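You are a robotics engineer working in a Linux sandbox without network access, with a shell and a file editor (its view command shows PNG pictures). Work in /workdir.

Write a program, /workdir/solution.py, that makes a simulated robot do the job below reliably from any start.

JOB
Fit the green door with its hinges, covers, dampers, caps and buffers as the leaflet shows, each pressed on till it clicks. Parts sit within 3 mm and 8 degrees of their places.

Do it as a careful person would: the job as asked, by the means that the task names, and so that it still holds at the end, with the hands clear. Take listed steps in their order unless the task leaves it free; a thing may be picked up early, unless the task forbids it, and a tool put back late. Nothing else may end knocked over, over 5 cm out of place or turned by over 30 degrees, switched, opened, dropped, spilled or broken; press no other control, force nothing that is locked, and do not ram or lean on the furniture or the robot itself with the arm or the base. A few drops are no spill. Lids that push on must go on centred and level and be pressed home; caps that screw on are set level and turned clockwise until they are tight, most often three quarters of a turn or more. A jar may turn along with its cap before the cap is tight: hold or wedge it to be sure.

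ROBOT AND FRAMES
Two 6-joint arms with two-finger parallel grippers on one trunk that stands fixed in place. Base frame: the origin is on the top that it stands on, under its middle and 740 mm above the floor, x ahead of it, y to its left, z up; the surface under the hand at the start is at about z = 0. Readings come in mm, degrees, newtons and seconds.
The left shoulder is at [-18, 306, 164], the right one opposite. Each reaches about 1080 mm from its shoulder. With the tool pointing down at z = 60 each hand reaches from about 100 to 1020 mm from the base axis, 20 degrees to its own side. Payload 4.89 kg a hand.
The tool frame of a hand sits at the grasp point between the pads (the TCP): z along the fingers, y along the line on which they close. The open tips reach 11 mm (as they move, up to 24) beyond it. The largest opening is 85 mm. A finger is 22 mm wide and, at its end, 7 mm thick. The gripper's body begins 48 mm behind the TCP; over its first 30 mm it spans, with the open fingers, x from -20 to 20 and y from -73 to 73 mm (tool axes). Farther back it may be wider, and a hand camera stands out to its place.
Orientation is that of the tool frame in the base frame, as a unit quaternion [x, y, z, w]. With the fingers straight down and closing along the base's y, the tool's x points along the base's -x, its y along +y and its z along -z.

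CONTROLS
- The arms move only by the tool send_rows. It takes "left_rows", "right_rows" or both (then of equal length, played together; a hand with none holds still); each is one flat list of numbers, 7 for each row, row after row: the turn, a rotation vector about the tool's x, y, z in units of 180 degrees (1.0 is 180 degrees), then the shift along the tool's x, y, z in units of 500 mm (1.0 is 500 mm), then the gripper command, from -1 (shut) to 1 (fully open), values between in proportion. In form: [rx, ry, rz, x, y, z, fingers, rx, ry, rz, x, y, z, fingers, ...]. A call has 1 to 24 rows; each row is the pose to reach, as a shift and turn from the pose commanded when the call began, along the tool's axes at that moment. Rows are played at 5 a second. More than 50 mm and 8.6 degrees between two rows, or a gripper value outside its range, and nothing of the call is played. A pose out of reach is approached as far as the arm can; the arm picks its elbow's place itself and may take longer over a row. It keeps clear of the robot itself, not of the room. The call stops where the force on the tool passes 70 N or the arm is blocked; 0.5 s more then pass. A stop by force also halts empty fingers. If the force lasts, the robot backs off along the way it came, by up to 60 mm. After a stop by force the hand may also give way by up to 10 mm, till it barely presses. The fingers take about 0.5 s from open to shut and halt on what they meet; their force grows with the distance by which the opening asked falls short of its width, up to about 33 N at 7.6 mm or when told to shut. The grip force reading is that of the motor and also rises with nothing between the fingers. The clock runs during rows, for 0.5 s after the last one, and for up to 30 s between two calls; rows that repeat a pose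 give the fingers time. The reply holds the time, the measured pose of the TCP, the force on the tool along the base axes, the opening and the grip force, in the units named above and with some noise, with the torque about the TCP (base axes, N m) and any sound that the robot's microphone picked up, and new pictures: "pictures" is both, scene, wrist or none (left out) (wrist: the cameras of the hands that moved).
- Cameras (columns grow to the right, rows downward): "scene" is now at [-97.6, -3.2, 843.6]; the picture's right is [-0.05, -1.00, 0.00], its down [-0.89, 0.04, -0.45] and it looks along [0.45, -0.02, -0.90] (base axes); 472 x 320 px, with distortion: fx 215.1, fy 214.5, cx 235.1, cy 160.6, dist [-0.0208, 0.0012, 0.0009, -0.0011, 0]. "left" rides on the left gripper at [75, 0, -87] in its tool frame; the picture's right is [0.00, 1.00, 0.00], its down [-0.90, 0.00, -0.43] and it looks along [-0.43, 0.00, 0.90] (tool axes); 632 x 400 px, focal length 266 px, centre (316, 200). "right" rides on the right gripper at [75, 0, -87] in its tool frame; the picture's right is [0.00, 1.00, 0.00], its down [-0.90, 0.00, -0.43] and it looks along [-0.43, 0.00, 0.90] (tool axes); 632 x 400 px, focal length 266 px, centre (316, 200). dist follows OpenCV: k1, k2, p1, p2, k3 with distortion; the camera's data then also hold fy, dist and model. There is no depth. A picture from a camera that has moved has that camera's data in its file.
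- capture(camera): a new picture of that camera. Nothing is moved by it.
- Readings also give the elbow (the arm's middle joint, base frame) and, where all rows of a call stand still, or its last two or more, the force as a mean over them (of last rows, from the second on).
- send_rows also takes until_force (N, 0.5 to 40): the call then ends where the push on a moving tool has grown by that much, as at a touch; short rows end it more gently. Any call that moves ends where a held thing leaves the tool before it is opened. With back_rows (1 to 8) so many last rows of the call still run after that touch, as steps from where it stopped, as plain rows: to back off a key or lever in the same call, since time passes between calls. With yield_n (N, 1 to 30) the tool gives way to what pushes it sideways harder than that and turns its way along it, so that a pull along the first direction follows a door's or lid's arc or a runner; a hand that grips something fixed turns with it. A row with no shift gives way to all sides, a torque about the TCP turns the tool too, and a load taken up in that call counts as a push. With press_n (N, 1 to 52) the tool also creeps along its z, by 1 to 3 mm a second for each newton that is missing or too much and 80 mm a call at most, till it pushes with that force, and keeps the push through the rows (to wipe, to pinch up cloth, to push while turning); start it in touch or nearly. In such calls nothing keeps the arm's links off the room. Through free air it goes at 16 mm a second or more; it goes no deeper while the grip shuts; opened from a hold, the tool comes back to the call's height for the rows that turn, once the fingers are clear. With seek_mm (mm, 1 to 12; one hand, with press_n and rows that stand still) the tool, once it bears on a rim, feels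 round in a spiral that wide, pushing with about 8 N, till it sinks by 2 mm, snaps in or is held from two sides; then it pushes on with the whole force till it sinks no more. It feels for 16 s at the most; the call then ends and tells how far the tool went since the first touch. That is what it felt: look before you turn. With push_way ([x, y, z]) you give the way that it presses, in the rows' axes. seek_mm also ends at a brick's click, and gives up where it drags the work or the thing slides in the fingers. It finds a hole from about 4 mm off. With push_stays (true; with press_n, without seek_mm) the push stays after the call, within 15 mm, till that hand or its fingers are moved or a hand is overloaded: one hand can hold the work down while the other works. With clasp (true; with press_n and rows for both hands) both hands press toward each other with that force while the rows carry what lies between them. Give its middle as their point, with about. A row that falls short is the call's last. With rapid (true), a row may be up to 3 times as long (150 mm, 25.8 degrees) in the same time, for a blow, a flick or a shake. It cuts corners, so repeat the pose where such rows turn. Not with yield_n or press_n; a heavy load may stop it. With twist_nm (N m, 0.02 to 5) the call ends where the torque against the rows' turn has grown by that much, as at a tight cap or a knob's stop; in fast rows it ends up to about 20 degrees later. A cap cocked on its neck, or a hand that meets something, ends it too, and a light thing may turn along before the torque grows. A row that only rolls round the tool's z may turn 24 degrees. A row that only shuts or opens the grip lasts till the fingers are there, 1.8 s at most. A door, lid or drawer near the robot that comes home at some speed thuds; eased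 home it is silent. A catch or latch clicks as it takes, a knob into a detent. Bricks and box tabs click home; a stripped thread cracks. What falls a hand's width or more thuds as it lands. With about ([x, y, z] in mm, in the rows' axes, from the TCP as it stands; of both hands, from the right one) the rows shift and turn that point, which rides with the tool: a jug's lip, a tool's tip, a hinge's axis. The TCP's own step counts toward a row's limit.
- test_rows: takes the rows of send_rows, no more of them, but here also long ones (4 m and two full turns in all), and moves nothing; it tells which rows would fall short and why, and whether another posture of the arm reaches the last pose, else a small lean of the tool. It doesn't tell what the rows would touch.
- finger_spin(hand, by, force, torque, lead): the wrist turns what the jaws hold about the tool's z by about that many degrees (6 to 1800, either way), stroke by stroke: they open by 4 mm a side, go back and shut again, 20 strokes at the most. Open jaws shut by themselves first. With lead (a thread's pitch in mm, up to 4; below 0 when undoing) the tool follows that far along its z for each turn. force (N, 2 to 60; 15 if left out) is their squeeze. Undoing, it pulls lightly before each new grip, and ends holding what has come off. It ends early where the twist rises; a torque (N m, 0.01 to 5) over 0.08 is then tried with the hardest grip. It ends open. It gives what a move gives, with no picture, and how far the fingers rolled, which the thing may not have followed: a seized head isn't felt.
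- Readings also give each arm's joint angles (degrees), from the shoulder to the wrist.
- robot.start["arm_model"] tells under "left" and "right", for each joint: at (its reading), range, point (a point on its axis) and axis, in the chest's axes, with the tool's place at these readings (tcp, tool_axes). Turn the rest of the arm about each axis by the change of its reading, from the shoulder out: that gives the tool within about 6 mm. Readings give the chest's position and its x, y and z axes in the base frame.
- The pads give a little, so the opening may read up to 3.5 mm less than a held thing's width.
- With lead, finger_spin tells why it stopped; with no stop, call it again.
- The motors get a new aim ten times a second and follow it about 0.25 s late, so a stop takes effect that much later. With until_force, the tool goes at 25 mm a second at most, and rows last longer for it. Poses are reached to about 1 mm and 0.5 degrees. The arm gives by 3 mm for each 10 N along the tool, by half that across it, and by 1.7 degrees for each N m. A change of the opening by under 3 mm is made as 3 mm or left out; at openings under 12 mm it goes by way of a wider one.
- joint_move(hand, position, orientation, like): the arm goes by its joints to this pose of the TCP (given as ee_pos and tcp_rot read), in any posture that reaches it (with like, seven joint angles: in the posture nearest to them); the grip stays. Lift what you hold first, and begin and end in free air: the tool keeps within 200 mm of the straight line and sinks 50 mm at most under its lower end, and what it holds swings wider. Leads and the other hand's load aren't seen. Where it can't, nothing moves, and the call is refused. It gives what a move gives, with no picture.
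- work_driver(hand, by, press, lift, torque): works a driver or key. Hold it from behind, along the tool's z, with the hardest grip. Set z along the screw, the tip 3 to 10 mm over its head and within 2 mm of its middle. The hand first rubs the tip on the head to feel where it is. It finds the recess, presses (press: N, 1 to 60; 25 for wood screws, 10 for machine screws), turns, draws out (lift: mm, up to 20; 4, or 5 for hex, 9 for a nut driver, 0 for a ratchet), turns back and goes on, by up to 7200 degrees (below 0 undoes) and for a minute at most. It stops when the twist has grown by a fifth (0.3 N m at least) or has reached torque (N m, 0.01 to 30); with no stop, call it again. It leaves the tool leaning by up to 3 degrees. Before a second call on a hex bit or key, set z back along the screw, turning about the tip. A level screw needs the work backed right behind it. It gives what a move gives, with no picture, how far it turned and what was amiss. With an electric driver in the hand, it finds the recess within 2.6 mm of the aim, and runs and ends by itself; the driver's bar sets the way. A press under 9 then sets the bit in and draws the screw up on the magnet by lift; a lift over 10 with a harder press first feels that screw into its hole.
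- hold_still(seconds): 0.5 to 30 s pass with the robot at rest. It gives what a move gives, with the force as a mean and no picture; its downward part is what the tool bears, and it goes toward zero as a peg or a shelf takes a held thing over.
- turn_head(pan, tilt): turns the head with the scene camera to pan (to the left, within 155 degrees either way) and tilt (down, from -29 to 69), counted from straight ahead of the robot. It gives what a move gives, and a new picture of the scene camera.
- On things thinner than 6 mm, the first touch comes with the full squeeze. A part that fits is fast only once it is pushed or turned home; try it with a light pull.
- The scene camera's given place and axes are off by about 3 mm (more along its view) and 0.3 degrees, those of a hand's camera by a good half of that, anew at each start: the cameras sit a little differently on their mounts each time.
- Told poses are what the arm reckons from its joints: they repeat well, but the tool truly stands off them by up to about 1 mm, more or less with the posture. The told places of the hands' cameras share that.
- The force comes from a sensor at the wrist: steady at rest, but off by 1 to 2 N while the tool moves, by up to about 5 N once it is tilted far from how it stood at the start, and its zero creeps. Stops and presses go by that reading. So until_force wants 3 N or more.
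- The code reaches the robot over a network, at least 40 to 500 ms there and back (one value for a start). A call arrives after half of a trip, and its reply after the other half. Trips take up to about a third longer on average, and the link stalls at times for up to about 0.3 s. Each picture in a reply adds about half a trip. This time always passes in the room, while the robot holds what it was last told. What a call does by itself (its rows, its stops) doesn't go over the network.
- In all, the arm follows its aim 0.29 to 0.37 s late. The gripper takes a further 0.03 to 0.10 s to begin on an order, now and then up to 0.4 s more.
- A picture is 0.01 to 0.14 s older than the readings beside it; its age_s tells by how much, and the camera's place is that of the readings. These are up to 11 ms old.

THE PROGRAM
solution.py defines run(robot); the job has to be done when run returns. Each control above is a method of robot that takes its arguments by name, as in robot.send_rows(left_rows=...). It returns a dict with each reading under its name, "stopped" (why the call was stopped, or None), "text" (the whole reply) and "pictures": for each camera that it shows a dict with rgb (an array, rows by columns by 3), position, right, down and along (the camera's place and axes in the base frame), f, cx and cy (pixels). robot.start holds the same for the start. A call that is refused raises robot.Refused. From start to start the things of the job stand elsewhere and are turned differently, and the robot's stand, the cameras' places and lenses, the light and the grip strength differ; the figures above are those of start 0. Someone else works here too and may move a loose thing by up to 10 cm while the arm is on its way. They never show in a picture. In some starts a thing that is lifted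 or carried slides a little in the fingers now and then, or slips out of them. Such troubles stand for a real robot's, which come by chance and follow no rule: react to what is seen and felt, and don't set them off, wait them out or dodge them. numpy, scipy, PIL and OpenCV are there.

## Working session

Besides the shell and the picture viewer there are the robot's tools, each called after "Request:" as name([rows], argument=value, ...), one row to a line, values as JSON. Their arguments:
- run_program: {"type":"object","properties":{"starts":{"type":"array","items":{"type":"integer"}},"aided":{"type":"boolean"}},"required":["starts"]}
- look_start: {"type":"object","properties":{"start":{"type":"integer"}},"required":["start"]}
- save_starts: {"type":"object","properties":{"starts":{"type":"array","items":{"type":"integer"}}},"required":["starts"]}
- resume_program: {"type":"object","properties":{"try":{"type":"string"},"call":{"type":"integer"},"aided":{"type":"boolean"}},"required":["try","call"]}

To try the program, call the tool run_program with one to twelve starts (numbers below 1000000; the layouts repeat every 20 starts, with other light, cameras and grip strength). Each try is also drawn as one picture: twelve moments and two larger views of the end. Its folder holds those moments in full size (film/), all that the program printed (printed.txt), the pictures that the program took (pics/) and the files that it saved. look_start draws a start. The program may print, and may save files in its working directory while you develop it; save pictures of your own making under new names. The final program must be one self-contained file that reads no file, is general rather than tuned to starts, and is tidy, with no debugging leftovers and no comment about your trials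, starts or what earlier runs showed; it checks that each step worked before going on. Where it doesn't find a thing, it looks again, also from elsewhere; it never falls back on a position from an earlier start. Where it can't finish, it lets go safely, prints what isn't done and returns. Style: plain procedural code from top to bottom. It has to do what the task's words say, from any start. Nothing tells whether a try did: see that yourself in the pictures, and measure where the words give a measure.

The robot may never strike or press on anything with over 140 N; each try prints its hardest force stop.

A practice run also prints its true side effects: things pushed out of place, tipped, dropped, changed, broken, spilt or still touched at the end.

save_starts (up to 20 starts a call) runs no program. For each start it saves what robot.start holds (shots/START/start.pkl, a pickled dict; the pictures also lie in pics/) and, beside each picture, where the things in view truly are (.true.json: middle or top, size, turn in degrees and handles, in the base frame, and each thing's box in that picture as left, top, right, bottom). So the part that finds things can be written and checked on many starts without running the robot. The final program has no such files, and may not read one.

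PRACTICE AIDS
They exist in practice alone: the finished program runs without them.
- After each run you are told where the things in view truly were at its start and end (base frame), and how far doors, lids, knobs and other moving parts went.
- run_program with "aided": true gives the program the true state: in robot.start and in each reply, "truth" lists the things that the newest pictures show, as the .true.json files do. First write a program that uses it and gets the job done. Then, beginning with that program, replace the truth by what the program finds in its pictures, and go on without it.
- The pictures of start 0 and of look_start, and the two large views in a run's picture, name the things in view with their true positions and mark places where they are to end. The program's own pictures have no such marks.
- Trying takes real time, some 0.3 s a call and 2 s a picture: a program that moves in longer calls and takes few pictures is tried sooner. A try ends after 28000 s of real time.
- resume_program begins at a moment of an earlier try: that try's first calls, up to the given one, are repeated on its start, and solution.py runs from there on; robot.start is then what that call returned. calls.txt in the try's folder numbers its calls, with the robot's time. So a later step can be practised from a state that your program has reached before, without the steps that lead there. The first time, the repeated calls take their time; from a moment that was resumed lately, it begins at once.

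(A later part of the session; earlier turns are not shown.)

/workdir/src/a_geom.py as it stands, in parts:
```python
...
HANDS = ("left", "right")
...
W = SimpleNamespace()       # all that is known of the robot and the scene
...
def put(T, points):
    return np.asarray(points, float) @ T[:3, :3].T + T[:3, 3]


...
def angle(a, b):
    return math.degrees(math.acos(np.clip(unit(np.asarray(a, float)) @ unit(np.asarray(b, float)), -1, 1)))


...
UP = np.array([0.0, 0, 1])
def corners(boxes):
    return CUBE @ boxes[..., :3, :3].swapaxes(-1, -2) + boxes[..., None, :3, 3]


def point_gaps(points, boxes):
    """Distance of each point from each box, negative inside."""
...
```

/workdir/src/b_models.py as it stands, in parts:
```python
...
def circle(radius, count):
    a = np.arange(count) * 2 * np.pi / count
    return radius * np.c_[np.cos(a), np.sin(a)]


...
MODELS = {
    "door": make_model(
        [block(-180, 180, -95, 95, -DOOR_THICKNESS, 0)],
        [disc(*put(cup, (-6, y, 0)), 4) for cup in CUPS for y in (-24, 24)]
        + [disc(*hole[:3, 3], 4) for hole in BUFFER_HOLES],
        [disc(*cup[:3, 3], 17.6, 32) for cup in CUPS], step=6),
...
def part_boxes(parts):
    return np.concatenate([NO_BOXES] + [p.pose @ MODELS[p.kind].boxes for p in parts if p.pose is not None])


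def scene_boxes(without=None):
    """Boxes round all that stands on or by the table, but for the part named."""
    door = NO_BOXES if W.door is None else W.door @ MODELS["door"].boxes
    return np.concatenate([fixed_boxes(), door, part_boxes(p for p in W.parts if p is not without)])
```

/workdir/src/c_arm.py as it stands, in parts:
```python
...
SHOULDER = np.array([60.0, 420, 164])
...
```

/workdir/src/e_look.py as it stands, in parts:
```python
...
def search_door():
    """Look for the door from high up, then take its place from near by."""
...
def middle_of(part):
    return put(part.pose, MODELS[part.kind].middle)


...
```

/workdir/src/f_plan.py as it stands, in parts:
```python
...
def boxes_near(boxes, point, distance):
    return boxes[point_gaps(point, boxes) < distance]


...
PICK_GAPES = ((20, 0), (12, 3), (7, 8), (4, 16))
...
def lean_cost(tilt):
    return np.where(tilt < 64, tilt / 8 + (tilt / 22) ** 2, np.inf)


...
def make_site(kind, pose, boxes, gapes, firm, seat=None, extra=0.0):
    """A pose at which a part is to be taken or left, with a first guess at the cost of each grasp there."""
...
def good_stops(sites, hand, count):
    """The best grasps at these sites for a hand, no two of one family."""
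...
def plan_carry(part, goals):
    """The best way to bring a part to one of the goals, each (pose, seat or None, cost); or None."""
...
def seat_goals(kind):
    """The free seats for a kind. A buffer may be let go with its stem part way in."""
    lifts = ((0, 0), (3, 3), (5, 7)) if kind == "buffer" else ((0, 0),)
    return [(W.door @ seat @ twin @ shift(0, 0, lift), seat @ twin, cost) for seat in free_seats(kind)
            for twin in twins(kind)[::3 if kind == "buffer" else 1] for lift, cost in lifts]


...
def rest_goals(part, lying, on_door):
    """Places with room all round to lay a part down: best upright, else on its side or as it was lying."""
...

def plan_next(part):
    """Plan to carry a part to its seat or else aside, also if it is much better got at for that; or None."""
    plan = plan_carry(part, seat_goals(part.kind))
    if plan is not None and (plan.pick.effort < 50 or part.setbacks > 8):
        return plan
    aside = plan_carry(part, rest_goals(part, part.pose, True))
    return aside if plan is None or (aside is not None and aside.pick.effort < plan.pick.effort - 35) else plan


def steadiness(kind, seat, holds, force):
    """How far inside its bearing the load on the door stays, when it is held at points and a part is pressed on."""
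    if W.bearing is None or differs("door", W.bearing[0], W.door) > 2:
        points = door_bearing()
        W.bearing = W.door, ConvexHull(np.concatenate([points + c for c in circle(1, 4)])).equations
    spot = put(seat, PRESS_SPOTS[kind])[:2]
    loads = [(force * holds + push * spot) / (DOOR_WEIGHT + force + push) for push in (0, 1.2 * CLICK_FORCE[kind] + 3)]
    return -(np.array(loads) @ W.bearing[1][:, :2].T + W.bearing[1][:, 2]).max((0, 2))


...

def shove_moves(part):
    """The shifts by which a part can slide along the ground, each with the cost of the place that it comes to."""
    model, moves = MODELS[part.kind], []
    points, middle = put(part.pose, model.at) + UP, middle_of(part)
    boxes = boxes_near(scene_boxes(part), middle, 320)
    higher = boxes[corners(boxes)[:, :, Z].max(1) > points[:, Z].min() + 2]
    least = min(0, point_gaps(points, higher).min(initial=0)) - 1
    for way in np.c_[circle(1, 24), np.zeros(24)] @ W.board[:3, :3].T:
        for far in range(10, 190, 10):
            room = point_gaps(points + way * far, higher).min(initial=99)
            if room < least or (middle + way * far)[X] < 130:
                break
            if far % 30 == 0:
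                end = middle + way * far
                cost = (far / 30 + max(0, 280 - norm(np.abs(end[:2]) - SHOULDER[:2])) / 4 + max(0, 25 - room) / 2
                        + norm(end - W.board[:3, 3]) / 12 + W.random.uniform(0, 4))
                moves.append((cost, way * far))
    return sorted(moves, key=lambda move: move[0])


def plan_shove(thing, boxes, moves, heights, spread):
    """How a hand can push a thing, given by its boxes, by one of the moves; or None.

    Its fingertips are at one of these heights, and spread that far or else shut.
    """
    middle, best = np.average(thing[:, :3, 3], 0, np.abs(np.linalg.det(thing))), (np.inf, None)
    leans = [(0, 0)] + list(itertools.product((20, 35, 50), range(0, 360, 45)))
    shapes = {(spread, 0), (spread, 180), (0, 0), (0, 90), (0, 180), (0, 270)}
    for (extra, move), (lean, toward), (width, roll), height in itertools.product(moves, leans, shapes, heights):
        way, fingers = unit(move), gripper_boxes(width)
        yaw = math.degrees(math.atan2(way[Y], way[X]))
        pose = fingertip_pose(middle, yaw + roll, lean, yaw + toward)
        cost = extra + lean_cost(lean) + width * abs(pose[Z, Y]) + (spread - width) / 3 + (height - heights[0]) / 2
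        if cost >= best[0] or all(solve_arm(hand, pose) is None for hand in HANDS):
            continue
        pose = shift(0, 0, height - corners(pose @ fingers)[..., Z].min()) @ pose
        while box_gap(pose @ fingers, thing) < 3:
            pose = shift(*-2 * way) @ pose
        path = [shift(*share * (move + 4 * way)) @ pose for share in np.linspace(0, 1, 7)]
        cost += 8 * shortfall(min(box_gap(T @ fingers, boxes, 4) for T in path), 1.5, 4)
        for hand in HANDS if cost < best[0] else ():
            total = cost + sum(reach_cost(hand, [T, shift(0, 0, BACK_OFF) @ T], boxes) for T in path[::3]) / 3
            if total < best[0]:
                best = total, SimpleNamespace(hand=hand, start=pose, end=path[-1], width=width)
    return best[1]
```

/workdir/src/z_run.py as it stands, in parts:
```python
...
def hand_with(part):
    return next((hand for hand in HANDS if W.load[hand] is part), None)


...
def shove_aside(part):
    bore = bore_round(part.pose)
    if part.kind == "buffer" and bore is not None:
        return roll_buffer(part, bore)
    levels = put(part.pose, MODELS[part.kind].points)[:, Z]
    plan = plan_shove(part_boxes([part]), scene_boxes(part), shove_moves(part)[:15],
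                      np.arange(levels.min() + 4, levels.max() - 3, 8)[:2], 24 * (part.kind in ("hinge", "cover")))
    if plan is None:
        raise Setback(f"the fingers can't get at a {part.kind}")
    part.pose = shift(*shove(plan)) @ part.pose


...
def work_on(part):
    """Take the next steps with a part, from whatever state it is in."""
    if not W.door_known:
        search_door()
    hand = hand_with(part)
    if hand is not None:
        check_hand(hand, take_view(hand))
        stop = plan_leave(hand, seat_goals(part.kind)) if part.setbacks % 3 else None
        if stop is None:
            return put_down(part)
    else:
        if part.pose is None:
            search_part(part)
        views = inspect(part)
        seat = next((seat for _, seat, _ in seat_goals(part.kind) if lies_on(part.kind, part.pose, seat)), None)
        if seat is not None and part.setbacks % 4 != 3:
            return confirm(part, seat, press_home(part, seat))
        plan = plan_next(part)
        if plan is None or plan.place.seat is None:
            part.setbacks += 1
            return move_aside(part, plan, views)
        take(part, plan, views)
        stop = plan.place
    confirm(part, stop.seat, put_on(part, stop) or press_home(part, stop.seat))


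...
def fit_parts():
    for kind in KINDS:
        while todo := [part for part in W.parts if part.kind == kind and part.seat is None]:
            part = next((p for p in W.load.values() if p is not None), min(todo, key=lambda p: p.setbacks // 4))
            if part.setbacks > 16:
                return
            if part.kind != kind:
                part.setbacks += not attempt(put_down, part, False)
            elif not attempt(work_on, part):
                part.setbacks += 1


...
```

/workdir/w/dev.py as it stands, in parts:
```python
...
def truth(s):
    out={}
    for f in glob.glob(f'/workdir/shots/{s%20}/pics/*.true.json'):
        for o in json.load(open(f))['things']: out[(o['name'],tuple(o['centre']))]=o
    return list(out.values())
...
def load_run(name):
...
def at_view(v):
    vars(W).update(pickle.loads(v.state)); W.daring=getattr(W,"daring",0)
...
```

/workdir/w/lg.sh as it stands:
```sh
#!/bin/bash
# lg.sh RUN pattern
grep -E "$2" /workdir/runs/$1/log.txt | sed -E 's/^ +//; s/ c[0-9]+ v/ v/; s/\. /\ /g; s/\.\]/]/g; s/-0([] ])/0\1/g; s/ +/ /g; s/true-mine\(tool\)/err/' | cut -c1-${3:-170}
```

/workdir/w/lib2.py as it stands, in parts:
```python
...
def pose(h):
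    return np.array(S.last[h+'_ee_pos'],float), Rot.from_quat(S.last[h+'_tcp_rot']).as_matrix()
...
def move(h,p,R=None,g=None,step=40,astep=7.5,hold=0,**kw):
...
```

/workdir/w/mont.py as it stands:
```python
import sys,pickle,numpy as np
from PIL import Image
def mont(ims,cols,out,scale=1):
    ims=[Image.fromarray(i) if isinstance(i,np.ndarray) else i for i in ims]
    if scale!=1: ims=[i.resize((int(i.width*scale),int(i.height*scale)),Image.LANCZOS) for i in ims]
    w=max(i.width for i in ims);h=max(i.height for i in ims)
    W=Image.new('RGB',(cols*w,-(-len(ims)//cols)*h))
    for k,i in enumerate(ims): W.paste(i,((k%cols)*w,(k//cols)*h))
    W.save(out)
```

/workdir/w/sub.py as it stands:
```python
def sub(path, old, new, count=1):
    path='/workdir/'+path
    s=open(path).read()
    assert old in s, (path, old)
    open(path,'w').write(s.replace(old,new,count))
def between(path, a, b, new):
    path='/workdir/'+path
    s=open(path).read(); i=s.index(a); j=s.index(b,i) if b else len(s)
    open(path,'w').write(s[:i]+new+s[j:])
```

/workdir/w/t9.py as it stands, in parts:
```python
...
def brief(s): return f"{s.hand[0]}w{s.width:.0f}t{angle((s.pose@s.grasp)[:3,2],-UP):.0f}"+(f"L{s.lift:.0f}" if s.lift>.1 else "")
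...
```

```bash
cd /workdir && cat src/e_look.py && cat w/dev.py
```

```text
# ---------------------------------------------------------------- looking round

def view_pose(hand, target, distance, yaw, pitch=0.0, roll=0.0):
    """The tool pose that shows the target from that far, clear of the fingers; from above if it doesn't lean."""
    spot = put(W.camera[hand], distance * unit(np.array([0, -0.2, 1])))
    return shift(*target) @ turn(Z, yaw) @ turn(Y, pitch + 14) @ turn(X, roll) @ DOWN @ shift(*-spot)


LEANS = ((-14, 0), (-35, 0), (10, 0), (28, 0), (-14, 25), (-14, -25))


def look_at(hand, target, distance, earlier=(), spread=30, twist=0, leans=LEANS):
    """Take a picture of a place, if it can be `spread` degrees aside and `twist` round from the earlier views."""
    start, extra, boxes = posture(hand), hand_balls(opening(hand), W.load[hand]), scene_boxes()
    other = standing_balls(OTHER[hand]) if W.holder == OTHER[hand] else base_balls(OTHER[hand])
    sides = [camera_pose(view)[:3, 3] - target for view in earlier]
    choices = []
    for yaw, lean, farther in itertools.product(range(0, 360, 20), leans, (1, 1.3, 1.8)):
        pose = view_pose(hand, target, distance * farther, yaw, *lean)
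        q = solve_arm(hand, pose)
        if q is not None:
            eye = put(pose, W.camera[hand][:3, 3])
            likeness = sum(max(0, spread - angle(side, eye - target)) for side in sides)
            likeness += sum(max(0, twist - angle(view.tool[:3, X], pose[:3, X])) for view in earlier) / 2
            cost = np.abs((q - start) * (1.5, 1, 1, 1, 1, 0.6)).max() + 8 * likeness + 300 * (farther - 1)
            choices.append((cost + 1.5 * norm(np.subtract(lean, leans[0])), q, eye))
    large = boxes[norm(boxes[:, :3, :3], axis=(1, 2)) > 60]
    clear = (q for _, q, eye in sorted(choices, key=lambda choice: choice[0])
             if not behind_boxes(np.array([target + 14 * UP]), eye, large)[0] and arm_gap(hand, q, extra, boxes, other) > 14)
    for q in itertools.islice(clear, 3):
        with contextlib.suppress(Setback):
            travel(hand, q)
            return take_view(hand)
    raise NoView(f"the {hand} hand can't get a view of {np.round(target)}")


def near_hand(point):
    return "left" if point[Y] > W.board[Y, 3] else "right"


def lookers(point):
    """The hands whose cameras may be sent to a point, the nearer one first."""
    return [hand for hand in (near_hand(point), OTHER[near_hand(point)]) if W.load[hand] is None]


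def look_round(hands, target, distance, count, spread=35):
    """Pictures of a place from several sides, by the first of the hands that can take them."""
    views = []
    for hand in hands:
        with contextlib.suppress(NoView):
            while len(views) < count:
                views.append(look_at(hand, target, distance, views, spread))
    if not views:
        raise NoView(f"neither hand can get a view of {np.round(target)}")
    return views


def glance(hand, pose):
    """A picture from higher up and aside, with the hand turned as it is at that pose."""
    extra, boxes = hand_balls(opening(hand), W.load[hand]), scene_boxes()
    for x, y, up in (-60, 0, 70), (-35, 0, 60), (0, 45, 50), (0, -45, 50), (0, 0, 60):
        q = solve_arm(hand, shift(0, 0, up) @ pose @ shift(x, y, 0))
        if q is not None and arm_gap(hand, q, extra, boxes, standing_balls(OTHER[hand])) > 12:
            travel(hand, q)
            break
    return take_view(hand)


def survey(spots, distance=320):
    """Look down at these places, given in the board's axes."""
    views = []
    for x, y in spots:
        target = put(W.board, (x, y, JIG_TOP))
        with contextlib.suppress(NoView):
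            views.append(look_at(lookers(target)[0], target, distance, leans=((5, 0), (-14, 0), (20, 0))))
    return views


SURVEY = [(side * x, y) for side in (-1, 1)
          for x, y in ((20, 0), (210, 100), (400, 100), (400, -110), (210, -110), (300, 0))]


def sink(points, heights, tilt=None):
    """How a thing settles on what is at these heights under its points, given from its centre of weight.

    Gives its tilt toward x and y and its rise, and the heights that are left.
    """
    plane = points * (1, 1, 0) + UP
    move = linprog((0, 0, 1), -plane, heights, bounds=[(tilt and -tilt, tilt)] * 2 + [(None, None)]).x
    return move, heights + plane @ move


def door_bearing():
    """The points of the door's underside, in its own x and y, that rest on the board."""
    under = ground_grid(np.eye(4), 180, 95, 5).reshape(-1, 3)
    heights = clearances(put(W.door, under) * (1, 1, 0) + 30 * UP, W.board @ MODELS["board"].boxes)
    return under[sink(under, np.minimum(heights, 30))[1] < 0.25, :2]


def settled(part, pose):
    """The pose in which a part would come to rest, if it were let go at that one."""
    model = MODELS[part.kind]
    ground = np.concatenate([ground_boxes()[:2], blinds(part)])
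    for _ in range(3):
        centre, points = put(pose, model.boxes[0][:3, 3]), put(pose, np.concatenate([model.at, model.points]))
        (x, y, rise), _ = sink(points - centre, clearances(points, boxes_near(ground, centre, 70)), 0.07)
        pose = shift(*centre + rise * UP) @ spin(np.degrees((y, -x, 0))) @ shift(*-centre) @ pose
    return pose


def set_door(pose):
    W.door = pose
    for part in W.parts:
        if part.seat is not None:
            part.pose = pose @ part.seat


BOARD_SHADOW = 0.6                      # the shadow at its foot makes the board seem that much lower
FLAT = (0, 0, 0, 1e7, 1e7, 0)           # springs that keep a thing's tilt
LEVEL = (0, 0, 1e5, 1e7, 1e7, 0)        # and its height too


def find_board(views):
    rough = rough_board(views)
    level = shift(*W.board[:2, 3], 0) @ turn(Z, heading(W.board))
    door = NO_BOXES if W.door is None else W.door @ MODELS["door"].boxes
    fits = [fit(MODELS["board"], start, views, (9, 7) + COARSE, door, (start, LEVEL))
            for start in (level, rough) if start is not None]
    W.board = max(fits, key=lambda found: found[1])[0]


def find_door(views):
    """Find the door anew in views from high up; tells whether it was found."""
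    rough = rough_door(views)
    if rough is None:
        return False
    whole = assembly()
    fits = [fit(whole, rough @ turn(Z, a), views, (12, 9) + COARSE) for a in (0, 180)]
    pose, score = max(fits, key=lambda found: found[1])
    if score > 0.3:
        set_door(pose)
    return score > 0.3


def balance_colours(views):
    """Take the colour cast out of each hand's camera, by the known tints of the board."""
    grid = ground_grid(W.board @ shift(0, 0, BOARD_TOP + 1), 390, 140, 10).reshape(-1, 3)
    for hand in HANDS:
        seen = [(view, grid[in_sight(view, grid, scene_boxes())]) for view in views if view.camera == hand]
        colours = [sample(view.image, project(view, points)[0]) for view, points in seen if len(points)]
        if colours:
            red, yellow = np.median(tints(np.concatenate(colours)), 1)
            gains = np.exp([0.18 - red, 0, yellow - 0.43]).astype(np.float32)
            W.gains[hand] = W.gains[hand] * gains
            for view, _ in seen:
                view.image *= gains


def calibrate(views):
    """Learn from near views of the door how the hands' cameras truly sit."""
    for hand in HANDS[::-1]:
        cup = min((put(W.door, cup[:3, 3]) for cup in CUPS), key=lambda p: norm(p - W.shoulder[hand]))
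        near = []
        for distance in 140, 140, 140, 200:
            near.append(look_at(hand, cup, distance, near, 40, 60))
        views = views + near
    door, score = fit(MODELS["door"], W.door, views, COARSE + COARSE, calibrate=True)
    board, _ = fit(MODELS["board"], W.board, views, COARSE, door @ MODELS["door"].boxes, (W.board, FLAT))
    W.board = shift(0, 0, -board[Z, 3]) @ board
    W.rise = shift(0, 0, -board[Z, 3] - BOARD_SHADOW)
    set_door(W.rise @ door)
    return score


def track_door(views, seat=None):
    """Take the door's place from near views of it; it keeps its height and tilt unless it has plainly rocked."""
    whole, loose = assembly(), part_boxes(p for p in W.parts if p.seat is None)
    pose, score = fit(whole, W.door, views, (12, 9) + COARSE, loose, (W.door, LEVEL))
    rocked = pose
    for _ in range(3):
        rocked, better = fit(whole, rocked, views, (9,) + COARSE, loose, (rocked, (0, 0, 3, 30, 30, 0)))
    if better > score + (0.03 if len(views) > 1 else 0.1) and angle(rocked[:3, Z], pose[:3, Z]) > 0.5:
        pose, score = rocked, better
    if seat is not None:
        keep = np.add(LEVEL, (1, 1, 0, 0, 0, 300))
        pose, near = fit(assembly(seat[:3, 3], 75), pose, views, FINE, loose, (pose, keep))
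        score = min(score, near + 0.1)
    if score < 0.4:
        W.door_known = False
        raise Setback("the door is not where it was")
    set_door(pose)
    return score


def search_door():
    """Look for the door from high up, then take its place from near by."""
    views = survey([(-60, 0), (60, 0), (0, -110)], 340)
    if not find_door(views):
        views += survey(SURVEY)
        find_board(views)
        if not find_door(views):
            raise Setback("the door can't be found")
    for cup in CUPS:
        target = put(W.door, cup[:3, 3])
        views += look_round(lookers(target), target, 170, 2, 45)
    set_door(fit(assembly(), W.door, views, COARSE, part_boxes(p for p in W.parts if p.seat is None))[0])
    W.door_known = True


def refine(part, start, views, reaches=COARSE):
    """Fit a loose part to the views, at rest on the ground if that fits about as well: (pose, score)."""
    model = MODELS[part.kind]
    pose, score = fit(model, start, views, reaches, blinds(part))
    rest = settled(part, pose) if part.kind != "hinge" and score > 0.2 else None
    if rest is not None and differs(part.kind, rest, pose) < 7:
        rest, other = fit(model, rest, views, COARSE[1:], blinds(part), (rest, LEVEL), np.eye(4))
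        if other > score - 0.12:
            pose, score = rest, other
    if part.kind == "buffer":
        x, y, _ = (-UP if abs(pose[Z, Z]) < 0.9 else start[:3, X]) @ pose[:3, :3]
        pose = pose @ turn(Z, math.degrees(math.atan2(y, x)))
    return pose, score


def inspect(part, hands=None):
    """Look closely at a loose part from two sides and take its pose from that; tells the views."""
    def judge(start):
        pose, score = refine(part, start, views, (8, 6) + COARSE)
        expected = part.lying is not None and not part.misses and differs(part.kind, pose, part.pose) < 4
        return pose, max(merit(part.kind, pose, score, views, part), 0.85 * score * expected)

    target = middle_of(part)
    views = look_round(hands or lookers(target), target, 110 + MODELS[part.kind].radius, 2)
    pose, value = judge(part.pose)
    if value < 0.6 or part.kind != "hinge":
        other, _ = locate(part.kind, put(pose if value > 0.3 else part.pose, SEARCH[part.kind][0]), views, part)
        if other is not None:
            pose, value = max((pose, value), judge(other), key=lambda found: found[1])
    others = part_boxes(p for p in W.parts if p is not part)
    if value < 0.38 or box_gap(pose @ MODELS[part.kind].boxes, others) < -5:
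        part.pose, part.near = None, target
        part.misses.append(target)
        raise Setback(f"a {part.kind} is not where it was thought to be")
    part.pose, part.misses = pose, []
    return views


def check_hand(hand, *views):
    """See how the part sits between the fingers now; the first view is the hand's own.

    One camera can't tell a shift along its line of sight, so a part that has plainly moved is taken to have slid down.
    """
    check_grip(hand)
    part, tool = W.load[hand], views[0].tool
    model, alone = MODELS[part.kind], [SimpleNamespace(**{**vars(view), "boxes": view.bare}) for view in views]
    guess = tool @ part.in_hand
    middle = put(guess, model.middle)
    x, _, z = (middle - camera_pose(views[0])[:3, 3]) @ tool[:3, :3]
    sight = shift(*middle - tool[:3, 3]) @ tool @ turn(Y, math.degrees(math.atan2(x, z)))

    def fit_from(move, reaches, firm):
        start = sight @ move @ inv(sight) @ guess
        springs = firm, 10, 4 * firm if len(views) == 1 else firm, 1e4, 4 * firm + 200 * (part.kind == "buffer"), 1e4
        return fit(model, start, alone, reaches, hold=(start, springs), axes=sight)

    pose, score = fit_from(np.eye(4), COARSE[3:], 15)
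    down = unit(-sight[Z, :3] * (1, 0, 1))
    moves = [shift(*down * far) for far in (0, 2.5, 5, 8)] + [shift(across, 0, 0) for across in (-5, -2.5, 2.5, 5)]
    for move, degrees in itertools.product(moves, (0,) if part.kind == "buffer" else (0, -12, 12)):
        other, better = fit_from(move @ turn(Y, degrees), COARSE[2:], 2)
        better -= 0.08 + 0.006 * apart(other, guess)[1]
        if better > score:
            pose, score = other, better
    move = inv(sight) @ pose @ inv(guess) @ sight
    if len(views) == 1 and move[X, 3] * np.sign(down[X]) > 2 and abs(down[X]) > 0.4:
        deeper = move[X, 3] * down[Z] / down[X]
        pose, score = fit_from(shift(0, 0, deeper - move[Z, 3]) @ move, FINE, 15)
    part.in_hand = inv(tool) @ pose
    return score


def new_part(kind):
    return SimpleNamespace(kind=kind, pose=None, in_hand=None, seat=None, lying=None, near=None, misses=[],
                           clicked=False, presses=0, setbacks=0)


def middle_of(part):
    return put(part.pose, MODELS[part.kind].middle)


def spot_parts(kind, views, frame, half_x, half_y, count):
    """The likeliest poses of parts of that kind in an area, apart from those that are known."""
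    boxes, found, sure = MODELS[kind].boxes, [], []
    misses = [point for part in W.parts if part.kind == kind for point in part.misses]
    for seed in find_seeds(kind, views, frame, half_x, half_y, 4 + 3 * count):
        taken = np.concatenate([part_boxes(W.parts)] + [pose @ boxes for pose in sure])
        if len(sure) < count and point_gaps(seed, taken).min(initial=99) > 6:
            pose, value = locate(kind, seed, views)
            if value > 0.28 and box_gap(pose @ boxes, taken) > -5:
                value *= 0.7 ** sum(norm(put(pose, MODELS[kind].middle) - point) < 15 for point in misses)
                found.append((pose, value))
                if value > 0.5:
                    sure.append(pose)
    poses = []
    for pose, value in sorted(found, key=lambda f: -f[1]):
        if value > 0.28 and all(box_gap(pose @ boxes, other @ boxes) > -3 for other in poses):
            poses.append(pose)
    return poses[:count]


def find_parts(views):
    """Give a place to each part that has none, as far as these views show one."""
    for kind in "damper", "hinge", "cover", "cap", "buffer":
        lost = [p for p in W.parts if p.kind == kind and p.pose is None and p.in_hand is None]
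        if lost:
            for part, pose in zip(lost, spot_parts(kind, views, W.board @ shift(0, -40, 0), 540, 290, len(lost))):
                part.pose = pose


def search_part(part):
    """Look for a part round where it was last, then all over, then all over from other places."""
    if part.near is not None and len(part.misses) < 3:
        target = np.r_[part.near[:2], JIG_TOP]
        with contextlib.suppress(NoView):
            views = look_round(lookers(target), target, 260, 4)
            part.pose = next(iter(spot_parts(part.kind, views, shift(*target[:2], 0), 180, 180, 1)), None)
    if part.pose is None:
        find_parts(survey(SURVEY))
    if part.pose is None:
        spots = [(side * x, y) for side in (-1, 1) for y, row in ((-250, (450, 280, 90)), (-60, (90, 280, 470)),
                                                                  (150, (470, 280, 90))) for x in row]
        find_parts(survey(spots + W.random.uniform(-35, 35, (len(spots), 2)), 250))
    if part.pose is None:
        part.setbacks += 3
        raise Setback(f"a {part.kind} can't be found")
import sys,pickle,json,time,glob,os
sys.path.insert(0,'/workdir/w')
SRC=sorted(glob.glob('/workdir/src/[a-z]_*.py'))
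for f in SRC: exec(compile(open(f).read(),f,'exec'))
from mont import mont
np.set_printoptions(precision=2,suppress=True,linewidth=170)
def truth(s):
    out={}
    for f in glob.glob(f'/workdir/shots/{s%20}/pics/*.true.json'):
        for o in json.load(open(f))['things']: out[(o['name'],tuple(o['centre']))]=o
    return list(out.values())
def load_start(s):
    return begin(SimpleNamespace(start=pickle.load(open(f'/workdir/shots/{s}/start.pkl','rb'))))
def load_run(name):
    d=pickle.load(open(f'/workdir/runs/{name}/dev.pkl','rb'))
    s=int(name.split('start')[1])
    if not hasattr(W,'camera'): load_start(s%20)
    for k,v in d['state'].items(): setattr(W,k,v)
    views=[]
    for i,x in enumerate(d['views']):
        v=SimpleNamespace(**x); v.rgb=cv2.imdecode(x['png'],1); v.image=cv2.GaussianBlur(v.rgb.astype(np.float32),(0,0),0.6); v.number=i; views.append(v)
    return views,d['log']
def draw(kind,T,view,size=260,r=None,boxes=NO_BOXES,gamma=0.7,dots=True):
    m=MODELS[kind]; e=edges_seen(m,T,view,boxes)
    uv=project(view,put(T,m.points))[0]
    c=(uv.min(0)+uv.max(0))/2; r=r or (uv.max(0)-uv.min(0)).max()/2+10; sc=size/(2*r)
    A=np.array([[sc,0,size/2-c[0]*sc],[0,sc,size/2-c[1]*sc]])
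    im=cv2.warpAffine(view.rgb,A,(size,size),flags=cv2.INTER_CUBIC)
    im=(255*(im/255.)**gamma).astype(np.uint8)
    if dots and len(e[0]):
        for p in project(view,put(T,e[1]))[0]@A[:,:2].T+A[:,2]: cv2.circle(im,(int(round(p[0])),int(round(p[1]))),1,(255,0,255),-1)
    return im
def at_view(v):
    vars(W).update(pickle.loads(v.state)); W.daring=getattr(W,"daring",0)
def draw2(kind,T,view,size=310,boxes=NO_BOXES,gamma=0.6):
    m=MODELS[kind]; e=edges_seen(m,T,view,boxes)
    uv=project(view,put(T,m.points))[0]
    c=(uv.min(0)+uv.max(0))/2; r=(uv.max(0)-uv.min(0)).max()/2+10; sc=size/(2*r)
    A=np.array([[sc,0,size/2-c[0]*sc],[0,sc,size/2-c[1]*sc]])
    im=(255*(cv2.warpAffine(view.rgb,A,(size,size),flags=cv2.INTER_CUBIC)/255.)**gamma).astype(np.uint8)
    if len(e[0]):
        off,clear,_,_=edge_offsets(m,T,view,e,1.5); g=clear*np.exp(-0.5*(off/0.7)**2)
        for p,x in zip(project(view,put(T,e[1]))[0]@A[:,:2].T+A[:,2],g): cv2.circle(im,(int(round(p[0])),int(round(p[1]))),1,(0,0,255) if x>0.6 else (255,255,0) if x>0.3 else (255,0,0),-1)
    return im
def sheet(ims,cols=5):
    ims=ims+[np.zeros_like(ims[0])]*(-len(ims)%cols)
    cv2.imwrite('/tmp/o.png',np.vstack([np.hstack(ims[i:i+cols]) for i in range(0,len(ims),cols)])[...,::-1])
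def inhand(v,check=True):
    at_view(v); p=W.load[v.camera]
    if check: check_hand(v.camera,v)
    return draw2(p.kind,v.tool@p.in_hand,SimpleNamespace(**{**vars(v),'boxes':v.bare}))
def inspected(views,n,kind):
    at_view(views[n]); v=views[n]
    p=min((p for p in W.parts if p.kind==kind and p.pose is not None and p.seat is None),key=lambda p:norm(project(v,p.pose[:3,3])[0]-v.centre))
    globals()['look_round']=lambda *a: views[n-1:n+1]
    inspect(p); return [draw2(kind,p.pose,x,boxes=blinds(p)) for x in views[n-1:n+1]]
```

```bash
cd /workdir && cat > /tmp/q1.py <<'E'
import sys; sys.path.insert(0,'/workdir/w')
from dev import *
for s in range(20):
    out=[]
    for o in truth(s):
        c=np.array(o['centre'])
        d=norm(np.abs(c[:2])-SHOULDER[:2])
        if d<215 and c[2]<60 and c[2]>-5: out.append(f"{o['name'][:14]} {np.round(c).astype(int)} d{d:.0f}")
    print(s,out)
E
python3 /tmp/q1.py; cat w/n1.py; cat w/hooks.py | head -120
```

```text
0 ['cup hinge [187 265  17] d200', 'hinge damper [ 188 -291   12] d182', 'arm cap [ 228 -370   15] d175']
1 ['cup cover [262 431  12] d202', 'cup cover [ 161 -274   11] d178', 'arm cap [184 409  15] d124', 'arm cap [ 245 -335   15] d204']
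2 ['cup hinge [193 417  16] d133']
3 []
4 []
5 ['cracked rubber [ 202 -555   28] d196']
6 []
7 ['cup hinge [189 272  18] d196', 'arm cap [236 357  15] d187']
8 ['cup cover [224 477  12] d174', 'hinge damper [ 146 -253   20] d188', 'arm cap [173 390  15] d117']
9 ['cup cover [ 234 -312   13] d205']
10 ['cup cover [246 376  13] d191', 'cup cover [ 198 -353   13] d153']
11 ['cup cover [163 322  11] d142', 'hinge damper [ 209 -359   20] d161', 'arm cap [256 382  15] d200']
12 ['cup cover [229 306  13] d204', 'arm cap [ 231 -300   15] d209']
13 ['cup hinge [252 402  24] d193', 'cup hinge [ 240 -303   22] d215']
14 ['cup cover [254 389  13] d196']
15 []
16 ['hinge damper [224 334  20] d185']
17 ['cup hinge [192 261  16] d207']
18 ['hinge damper [256 426  20] d196']
19 ['cup cover [237 361  13] d187', 'hinge damper [257 467  20] d203']
exec(open('/workdir/w/t9.py').read().split("if __name__")[0])
views,log=load_run('019_start8')
at_view(views[92]); W.balked={h:[] for h in HANDS}
p=[p for p in W.parts if p.kind=='cap' and p.seat is None][0]
for W.daring in 0,6,12:
    site=make_site('cap',p.pose,scene_boxes(p),PICK_GAPES,False); t=time.time()
    for h in HANDS:
        st=sorted(good_stops([site],h,4),key=lambda s:s[0]); print(W.daring,h,[(round(c),brief(s),round(s.effort)) for c,s in st],round(time.time()-t))
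views,log=load_run('019_start10')
at_view(views[89]); W.balked={h:[] for h in HANDS}; W.daring=0
p=[p for p in W.parts if p.kind=='buffer' and p.pose[1,3]>200][0]
site=make_site('buffer',p.pose,scene_boxes(p),PICK_GAPES,False)
for h in HANDS:
    st=sorted(good_stops([site],h,8),key=lambda s:s[0]); print(h,[(round(c),brief(s),round(s.effort)) for c,s in st[:4]])
pl=plan_next(p); print(round(pl.cost),brief(pl.pick),pl.pick.effort,pl.place.seat is not None)
# ---------------------------------------------------------------- dev hooks
import warnings; warnings.simplefilter("ignore")
import pickle, time, traceback, base64
DEV = SimpleNamespace(views=[], tag="", log=[], t0=time.time(), calls=0, resume=None)
class Counting:
    def __init__(s, robot): s._r = robot; s.start = robot.start; s.Refused = robot.Refused
    def __getattr__(s, name):
        def call(**k):
            r = getattr(s._r, name)(**k)
            DEV.calls += 1
            st = r.get("stopped")
            if st and "has grown" not in st and "changed by as much" not in st and "touch" not in st or k.get("seek_mm"):
                print(f"  <c{DEV.calls}> {st} | {r['text'][:260] if k.get('seek_mm') else ''}".replace("\n", " "))
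            if r.get("heard") and r["heard"] != "snap": print(f"  <c{DEV.calls}> heard {r['heard']}")
            DEV.reply = r
            return r
        return call
_take_view = take_view
def take_view(camera):
    view = _take_view(camera)
    d = {k: v for k, v in vars(view).items() if k not in ("image", "rgb")}
    d.update(png=cv2.imencode(".png", view.rgb)[1], tag=DEV.tag, truth=DEV.reply.get("truth"), time=W.reading["time_s"],
             opening=opening(camera) if camera in HANDS else None, state=pickle.dumps(dev_state()))
    view.number = len(DEV.views)
    DEV.views.append(d)
    return view
def dev_state():
    s = {k: v for k, v in vars(W).items() if k not in ("robot", "reading")}
    s["reading"] = {k: v for k, v in W.reading.items() if k not in ("pictures", "text", "truth", "arm_model")}
    return s
def dev_save():
    pickle.dump({"views": DEV.views, "log": DEV.log, "state": dev_state()}, open("dev.pkl", "wb"))
_run, _begin = run, begin
def begin(robot):
    return _begin(robot if isinstance(robot, Counting) else Counting(robot))
def run(robot):
    import builtins, io
    np.set_printoptions(precision=2, suppress=True, linewidth=170)
    log, short = open("log.txt", "w"), []
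    def both(*a):
        text = " ".join(map(str, a)); log.write(text + "\n"); log.flush()
        if not text.startswith(" "): builtins.print(text[:1500])
    globals()["print"] = both
    try:
        if DEV.resume:
            vars(W).update(pickle.loads(base64.b64decode(DEV.resume))); W.robot = Counting(robot); note(robot.start)
            DEV.calls = DEV.first
            (globals().get("experiment") or fit_parts)()
            print("left:", [part.kind for part in W.parts if part.seat is None])
        else:
            (globals().get("experiment") or _run)(robot)
    except Exception:
        print(traceback.format_exc())
    dev_save()
    print("dev: sim", W.reading["time_s"], "real", round(time.time() - DEV.t0), "cpu", round(time.process_time()), "views", len(DEV.views))
def _brief(v):
    if isinstance(v, np.ndarray) and v.shape == (4, 4):
        return f"{v[:3, 3].round(1)}{Rotation.from_matrix(v[:3, :3]).as_euler('ZYX', degrees=True).round(1)}".replace("  ", " ").replace("[ ", "[").replace(" ]", "]")
    if isinstance(v, (float, np.floating)): return f"{v:.2f}"
    if isinstance(v, tuple): return "(" + ", ".join(map(_brief, v)) + ")"
    return str(v) if isinstance(v, (str, bool, int, np.bool_, type(None))) else "."
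def trace(name, before=None, after=None):
    f = globals()[name]
    def g(*a, **k):
        b = before(*a, **k) if before else None
        r = f(*a, **k)
        if after is not False:
            print(f"  [{W.reading['time_s']:.0f} c{DEV.calls} v{len(DEV.views)-1}] {name} {after(r, b, *a, **k) if after else _brief(r)}")
        return r
    globals()[name] = g
def _stop(s): return f"{s.hand[0]} w{s.width:.0f}/{s.gape:.0f} t{angle((s.pose @ s.grasp)[:3, 2], -UP):.0f} at {s.grasp[:3, 3].round(0)} room {s.cost:.0f} e{getattr(s, 'effort', 0):.0f}" + (f" lift {s.lift:.0f}" if s.lift > .1 else "")
def _plan(r, b, part, goals):
    what = part.kind + (" to seat" if goals and goals[0][1] is not None else " ASIDE")
    if r is None: return f"{what} NONE cpu {time.process_time() - b:.0f}"
    return f"{what} c{r.cost:.0f} {_stop(r.pick)} -> {_stop(r.place)} {r.place.pose[:2, 3].round()}{' HANDOVER' * (r.meeting is not None)} cpu {time.process_time() - b:.0f}"
def _checkpoint(part):
    DEV.tag = part.kind
    DEV.log.append(("state", DEV.calls, pickle.dumps(dev_state())))
    print(f" == {part.kind} c{DEV.calls} t{W.reading['time_s']:.0f} setbacks {part.setbacks}")
    if time.time() - DEV.t0 > 3400: raise RuntimeError("dev time limit")
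trace("work_on", _checkpoint, False)
trace("plan_carry", lambda *a, **k: time.process_time(), _plan)
trace("plan_leave", None, lambda r, b, *a: r and _stop(r))
trace("track_door", lambda *a: W.door, lambda r, b, v, seat=None: f"{r:.2f} d{_brief(inv(b @ (np.eye(4) if seat is None else seat)) @ W.door @ (np.eye(4) if seat is None else seat))}")
trace("check_hand", lambda h, *v: W.load[h].in_hand, lambda r, b, h, v, *w: f"{r:.2f}{'x2' * len(w)} o{opening(h)} d{_brief(inv(b) @ W.load[h].in_hand)}{_true(v, W.load[h])}")
trace("inspect", lambda p, *a: p.pose, lambda r, b, p, *a: f"{p.kind} {r[0].camera[0]} {_brief(p.pose)} moved {differs(p.kind, b, p.pose):.1f} m{refine(p, p.pose, r)[1]:.2f}")
trace("shove", None, lambda r, b, p: f"{p.hand} {_brief(p.start)} moved {r.round()} of {(p.end - p.start)[:3, 3].round()}")
trace("come_down", None, lambda r, b, h, *a: f"{h[0]} short {r:.1f}")
trace("feel_in", lambda h, w: tool_pose(h), lambda r, b, h, w: f"moved {(tool_pose(h) - b)[:3, 3].round(1)}")
trace("press", lambda h, k, z, height: (height(), W.clicks), lambda r, b, h, k, z, height: f"{b[0]:.1f}->{height():.1f} f{(force(h) - z).round(0)} clicks {W.clicks - b[1]}")
trace("close_on", None, lambda r, b, p, pose, stop: f"o{opening(stop.hand)} f{force(stop.hand).round(0)}")
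trace("hold_door", None, lambda r, b, *a: f"{W.holder and (put(inv(W.door), put(tool_pose(W.holder), (0, 0, tip_reach(0)))).round(1), force(W.holder).round(0))}".replace("array", ""))
trace("calibrate", None, lambda r, b, v: f"{r:.2f} door {_brief(W.door)} rise {W.rise[2, 3]:.1f}")
trace("search_door", None, lambda r, b: _brief(W.door))
trace("search_part", None, lambda r, b, p: _brief(p.pose))
trace("take_stock", None, lambda r, b, v: " ".join(f"{p.kind[:3]}{None if p.pose is None else middle_of(p).round()}" for p in W.parts) + f" gains {W.gains['left']} {W.gains['right']}")
trace("confirm", None, lambda r, b, p, seat, c: f"{p.kind} DONE clicked {c}")
def _short(r, b, hand, poses, **o):
    q = W.balked[hand][-1] if W.balked[hand] else None
    e = hand_balls(opening(hand), W.load[hand])
    keep, W.balked[hand] = W.balked[hand], []
    g = arm_gap(hand, posture(hand), e, scene_boxes(), standing_balls(OTHER[hand])); W.balked[hand] = keep
    return f"{hand} at {posture(hand).round()} gap {g:.0f} goal {None if q is None else q.round()} other {posture(OTHER[hand]).round()}"
_play = play
def play(hand, poses, **o):
    r = _play(hand, poses, **o)
    if r == "it fell short": print(f"  <c{DEV.calls}> SHORT", _short(r, None, hand, poses))
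    return r
def _true(view, part):
    if not DEV.reply.get("truth"): return ""
    mine = put(view.tool @ part.in_hand, MODELS[part.kind].middle)
    c = min((np.array(o["centre"], float) for o in DEV.reply["truth"] if "centre" in o), key=lambda c: norm(c - mine))
    return f" true-mine(tool) {((c - mine) @ view.tool[:3, :3]).round(1)}"
```

```bash
cd /workdir && cat > /tmp/e1.py <<'E'
exec(open('/workdir/w/sub.py').read())
between('src/f_plan.py','def plan_next(part):','def steadiness(','''def plan_next(part):
    """Plan to carry a part to its seat or else aside, also if it is much better got at for that; or None.

    For a part that is hard to get at, the arms dare to come nearer to the robot, which stops them if that is too near.
    """
    best = np.inf, None, 0
    for W.daring, aside in itertools.product((0, 6, 12), (False, True)):
        extra = 2 * W.daring + 25 * aside
        if extra + 10 < best[0]:
            plan = plan_carry(part, rest_goals(part, part.pose, True) if aside else seat_goals(part.kind))
            if plan is not None:
                cost = plan.pick.effort + extra + W.random.uniform(0, 4 * part.setbacks) * (plan.pick.effort > 30)
                best = min(best, (cost, plan, W.daring), key=lambda b: b[0])
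    _, plan, W.daring = best
    return plan


''')
between('src/f_plan.py','def shove_moves(part):','def plan_shove(','''def on_board(point):
    return (np.abs(put(inv(W.board), point)[:2]) < (390, 140)).all()


def shove_moves(part):
    """The shifts by which a part can slide along the ground, each with the cost of the place that it comes to."""
    model, moves = MODELS[part.kind], []
    points, middle = put(part.pose, model.at) + UP, middle_of(part)
    boxes = boxes_near(scene_boxes(part), middle, 320)
    higher = boxes[corners(boxes)[:, :, Z].max(1) > points[:, Z].min() + 2]
    least = min(0, point_gaps(points, higher).min(initial=0)) - 1
    for way in np.c_[circle(1, 24), np.zeros(24)] @ W.board[:3, :3].T:
        for far in range(10, 130, 10):
            end, room = middle + way * far, point_gaps(points + way * far, higher).min(initial=99)
            if room < least or end[X] < min(130, middle[X]) or on_board(middle) > on_board(end):
                break
            if far % 30 == 0:
                cost = (far / 20 + max(0, 280 - norm(np.abs(end[:2]) - SHOULDER[:2])) / 4 + max(0, 25 - room) / 2
                        + norm(end - W.board[:3, 3]) / 12 + W.random.uniform(0, 4))
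                moves.append((cost, way * far))
    return sorted(moves, key=lambda move: move[0])


''')
sub('src/f_plan.py','''        cost = extra + lean_cost(lean) + width * abs(pose[Z, Y]) + (spread - width) / 3 + (height - heights[0]) / 2
''','''        narrow = (spread - width) / 3 + 5 * (width == roll % 180 == 0)
        cost = extra + lean_cost(lean) + width * abs(pose[Z, Y]) + narrow + (height - heights[0]) / 2
''')
sub('src/z_run.py','''    levels = put(part.pose, MODELS[part.kind].points)[:, Z]
    plan = plan_shove(part_boxes([part]), scene_boxes(part), shove_moves(part)[:15],''','''    levels, W.daring = put(part.pose, MODELS[part.kind].points)[:, Z], 6 * (part.setbacks % 3)
    plan = plan_shove(part_boxes([part]), scene_boxes(part), shove_moves(part)[:20],''')
sub('src/z_run.py','''    if not W.door_known:
        search_door()
    hand = hand_with(part)
    if hand is not None:
        check_hand''','''    hand, W.daring = hand_with(part), 0
    if not W.door_known:
        search_door()
    if hand is not None:
        check_hand''')
sub('src/z_run.py','part.setbacks > 16','part.setbacks > 24')
E
python3 /tmp/e1.py && cat w/t9.py | head -40 && cat > w/n2.py <<'E'
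exec(open('/workdir/w/t9.py').read().split("if __name__")[0])
for run,n,kind,sel in (('019_start8',92,'cap',lambda p:p.seat is None),('019_start8',44,'cover',lambda p:p.pose[1,3]>400),('019_start10',89,'buffer',lambda p:p.pose[1,3]>200)):
    views,log=load_run(run)
    at_view(views[n]); W.balked={h:[] for h in HANDS}
    p=[p for p in W.parts if p.kind==kind and sel(p)][0]; t=time.time()
    pl=plan_next(p); print(run,kind,W.daring,pl and (round(pl.cost),brief(pl.pick),round(pl.pick.effort),pl.place.seat is not None,pl.meeting is not None),round(time.time()-t))
    if kind=='cap':
        for W.daring in 0,6,12:
            levels=put(p.pose, MODELS[p.kind].points)[:, Z]; t=time.time()
            s=plan_shove(part_boxes([p]), scene_boxes(p), shove_moves(p)[:20],np.arange(levels.min() + 4, levels.max() - 3, 8)[:2],0)
            print(' shove',W.daring,s and (s.hand,s.start[:3,3],(s.end-s.start)[:3,3],round(angle(s.start[:3,2],-UP))),round(time.time()-t))
E
python3 w/n2.py
```

```text
exec(open('/workdir/w/dev.py').read())
def brief(s): return f"{s.hand[0]}w{s.width:.0f}t{angle((s.pose@s.grasp)[:3,2],-UP):.0f}"+(f"L{s.lift:.0f}" if s.lift>.1 else "")
def load_state(s):
    load_start(s); st=pickle.load(open(f'/workdir/w/state{s}.pkl','rb')); old=st.pop('parts')
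    for k in ('board','door','mount','camera','rise'): setattr(W,k,st[k])
    for p,o in zip(W.parts,old):
        p.pose=o.pose
        if p.kind=='buffer': p.pose=min((p.pose@turn(Z,a) for a in range(0,360)),key=lambda T:T[2,0])
if __name__=='__main__' and sys.argv[0].endswith('t9.py'):
  for s in map(int,sys.argv[1:]):
    load_state(s); print('--',s,[p.kind for p in W.parts if p.kind!='hinge' and box_gap(part_boxes([p]),work_boxes())<12])
    for kind in KINDS:
        for p in [p for p in W.parts if p.kind==kind]:
            t=time.time()
            pl=plan_carry(p,seat_goals(kind))
            if pl is None:
                site=make_site(kind,p.pose,scene_boxes(p),PICK_GAPES,False); n=[len(good_stops([site],h,3)) for h in HANDS]
                t1=time.time()-t
                pl=plan_carry(p,rest_goals(p,p.pose,True))
                print('\n  ',kind,middle_of(p).round(),'NONE',n,round(t1),'aside:',pl and (round(pl.cost),brief(pl.pick),brief(pl.place),pl.place.pose[:3,3].round()),round(time.time()-t))
                seat=free_seats(kind)[0]
            else:
                print(f" {kind[:3]} c{pl.cost:.0f} {brief(pl.pick)}{'>' if pl.meeting is None else '=H='}{brief(pl.place)} {time.time()-t:.0f}s",end=';',flush=True)
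                seat=pl.place.seat
            p.seat=seat; p.pose=W.door@seat
    print()
019_start8 cap 12 (70, 'rw30t17', 51, False, False) 9
 shove 0 None 10
 shove 6 ('left', array([181.51, 427.37,  35.84]), array([ 24.44, -90.77,   0.  ]), 50) 9
 shove 12 ('left', array([181.51, 427.37,  35.84]), array([ 24.44, -90.77,   0.  ]), 50) 8
019_start8 cover 0 (83, 'rw23t12', 54, True, False) 3
019_start10 buffer 0 (91, 'rw8t2', 43, True, True) 23
```

```bash
cd /workdir && cat > w/n3.py <<'E'
exec(open('/workdir/w/t9.py').read().split("if __name__")[0])
for run,n,kind,sel in (('019_start10',89,'buffer',lambda p:p.pose[1,3]>200),('019_start8',92,'cap',lambda p:p.seat is None)):
    views,log=load_run(run)
    at_view(views[n]); W.balked={h:[] for h in HANDS}
    p=[p for p in W.parts if p.kind==kind and sel(p)][0]; t=time.time()
    print(p.pose)
    for W.daring in 0,12:
        pl=plan_carry(p,rest_goals(p,p.pose,True)); print(run,kind,W.daring,pl and (round(pl.cost),brief(pl.pick),round(pl.pick.effort),brief(pl.place),round(pl.place.effort),pl.meeting is not None),round(time.time()-t))
        site=make_site(kind,p.pose,scene_boxes(p),PICK_GAPES,False)
        for h in HANDS:
            st=sorted(good_stops([site],h,8),key=lambda s:s[0]); print('  ',h,[(round(c),brief(s),round(s.effort)) for c,s in st[:5]])
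E
python3 w/n3.py; w/lg.sh 019_start10 "==|Setback|plan_carry|DONE|shove|SHORT" 200 | tail -32
```

```text
[[ -0.02  -0.99  -0.17 165.88]
 [ -0.03  -0.16   0.99 291.89]
 [ -1.     0.02  -0.02  15.61]
 [  0.     0.     0.     1.  ]]
019_start10 buffer 0 (57, 'rw14t2', 42, 'rw14t0', 14, False) 2
   left [(13, 'lw14t44', 10), (13, 'lw14t44', 10), (15, 'lw14t29', 13), (15, 'lw14t29', 13), (16, 'lw14t59', 15)]
   right [(43, 'rw14t2', 42), (43, 'rw14t2', 43), (44, 'rw8t2', 43), (44, 'rw14t2', 43), (45, 'rw14t2', 42)]
019_start10 buffer 12 (56, 'rw14t2', 42, 'rw14t0', 13, False) 3
   left [(13, 'lw14t44', 10), (13, 'lw14t44', 10), (15, 'lw14t29', 13), (15, 'lw14t29', 13), (16, 'lw14t59', 15)]
   right [(43, 'rw14t2', 42), (43, 'rw14t2', 42), (44, 'rw8t2', 43), (44, 'rw14t2', 42), (44, 'rw14t2', 43)]
[[ -0.78   0.62   0.   172.45]
 [ -0.62  -0.78  -0.04 389.8 ]
 [ -0.02  -0.03   1.    14.56]
 [  0.     0.     0.     1.  ]]
019_start8 cap 0 None 2
   left []
   right []
019_start8 cap 12 (71, 'rw30t17', 51, 'rw30t15', 9, False) 2
   left [(39, 'lw30t47', 21), (41, 'lw30t47', 20), (50, 'lw22t59', 34)]
   right [(61, 'rw30t17', 51), (66, 'rw30t17', 50), (72, 'rw30t32', 54), (72, 'rw30t32', 54), (73, 'rw30t32', 54)]
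== buffer c461 t903 setbacks 1
[913 v100] plan_carry buffer to seat c50 r w8/28 t0 at [-21 0 -14] room 0 e1 -> l w14/26 t1 at [0 0 25] room 0 e6 lift 3 [413 57] HANDOVER cpu 8
[1038 v110] confirm buffer DONE clicked True
== buffer c528 t1038 setbacks 5
[1043 v112] plan_carry buffer to seat c128 r w8/28 t0 at [-20 0 -15] room 0 e71 -> l w14/26 t2 at [0 0 25] room 0 e9 lift 3 [98 84] HANDOVER cpu 4
[1043 v112] plan_carry buffer ASIDE c79 r w14/34 t0 at [-20 0 -4] room 0 e70 -> r w14/26 t2 at [-20 0 -4] room 0 e7 [230 14] cpu 1
<c534> SHORT right at [ 75 37 89 136 109 53] gap 12 goal [ 74 39 87 139 107 52] other [ 35 -5 110 105 90 36]
Setback: the left arm can't get out of the way.
== buffer c534 t1068 setbacks 6
[1088 v114] plan_carry buffer to seat NONE cpu 4
[1088 v114] plan_carry buffer ASIDE c90 r w14/34 t0 at [-20 0 2] room 0 e81 -> r w14/26 t2 at [-20 0 2] room 0 e8 [312 28] cpu 1
Setback: the left arm can't get out of the way.
== buffer c544 t1099 setbacks 8
[1104 v116] plan_carry buffer to seat NONE cpu 4
[1104 v116] plan_carry buffer ASIDE c88 r w18/38 t0 at [-20 -2 0] room 0 e74 -> r w18/30 t2 at [-20 -2 0] room 0 e7 [230 14] cpu 1
Setback: the left arm can't get out of the way.
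== buffer c549 t1112 setbacks 10
[1117 v118] plan_carry buffer to seat NONE cpu 4
[1117 v118] plan_carry buffer ASIDE c85 r w14/34 t15 at [-21 0 5] room 0 e76 -> r w14/26 t13 at [-21 0 5] room 0 e9 [230 14] cpu 1
Setback: the left arm can't get out of the way.
== buffer c555 t1126 setbacks 12
[1132 v120] plan_carry buffer to seat NONE cpu 4
[1132 v120] plan_carry buffer ASIDE c86 r w14/34 t15 at [-22 0 6] room 0 e76 -> r w14/26 t13 at [-22 0 6] room 0 e10 [292 29] cpu 1
<c565> SHORT right at [ 69 42 68 90 85 -162] gap -14 goal [ 70 45 66 90 86 -171] other [ 10 -5 110 105 90 -79]
Setback: the left arm can't get out of the way.
== buffer c565 t1173 setbacks 14
[1182 v122] plan_carry buffer to seat NONE cpu 4
[1182 v122] plan_carry buffer ASIDE c93 r w18/38 t0 at [-20 4 0] room 0 e79 -> r w18/30 t2 at [-20 4 0] room 0 e8 [312 28] cpu 1
Setback: the left arm can't get out of the way.
== buffer c574 t1197 setbacks 16
[1207 v125] plan_carry buffer to seat NONE cpu 4
[1207 v125] plan_carry buffer ASIDE c25 l w14/34 t30 at [-22 0 -1] room 0 e13 -> l w14/26 t30 at [-22 0 -1] room 0 e10 [251 204] cpu 1
```

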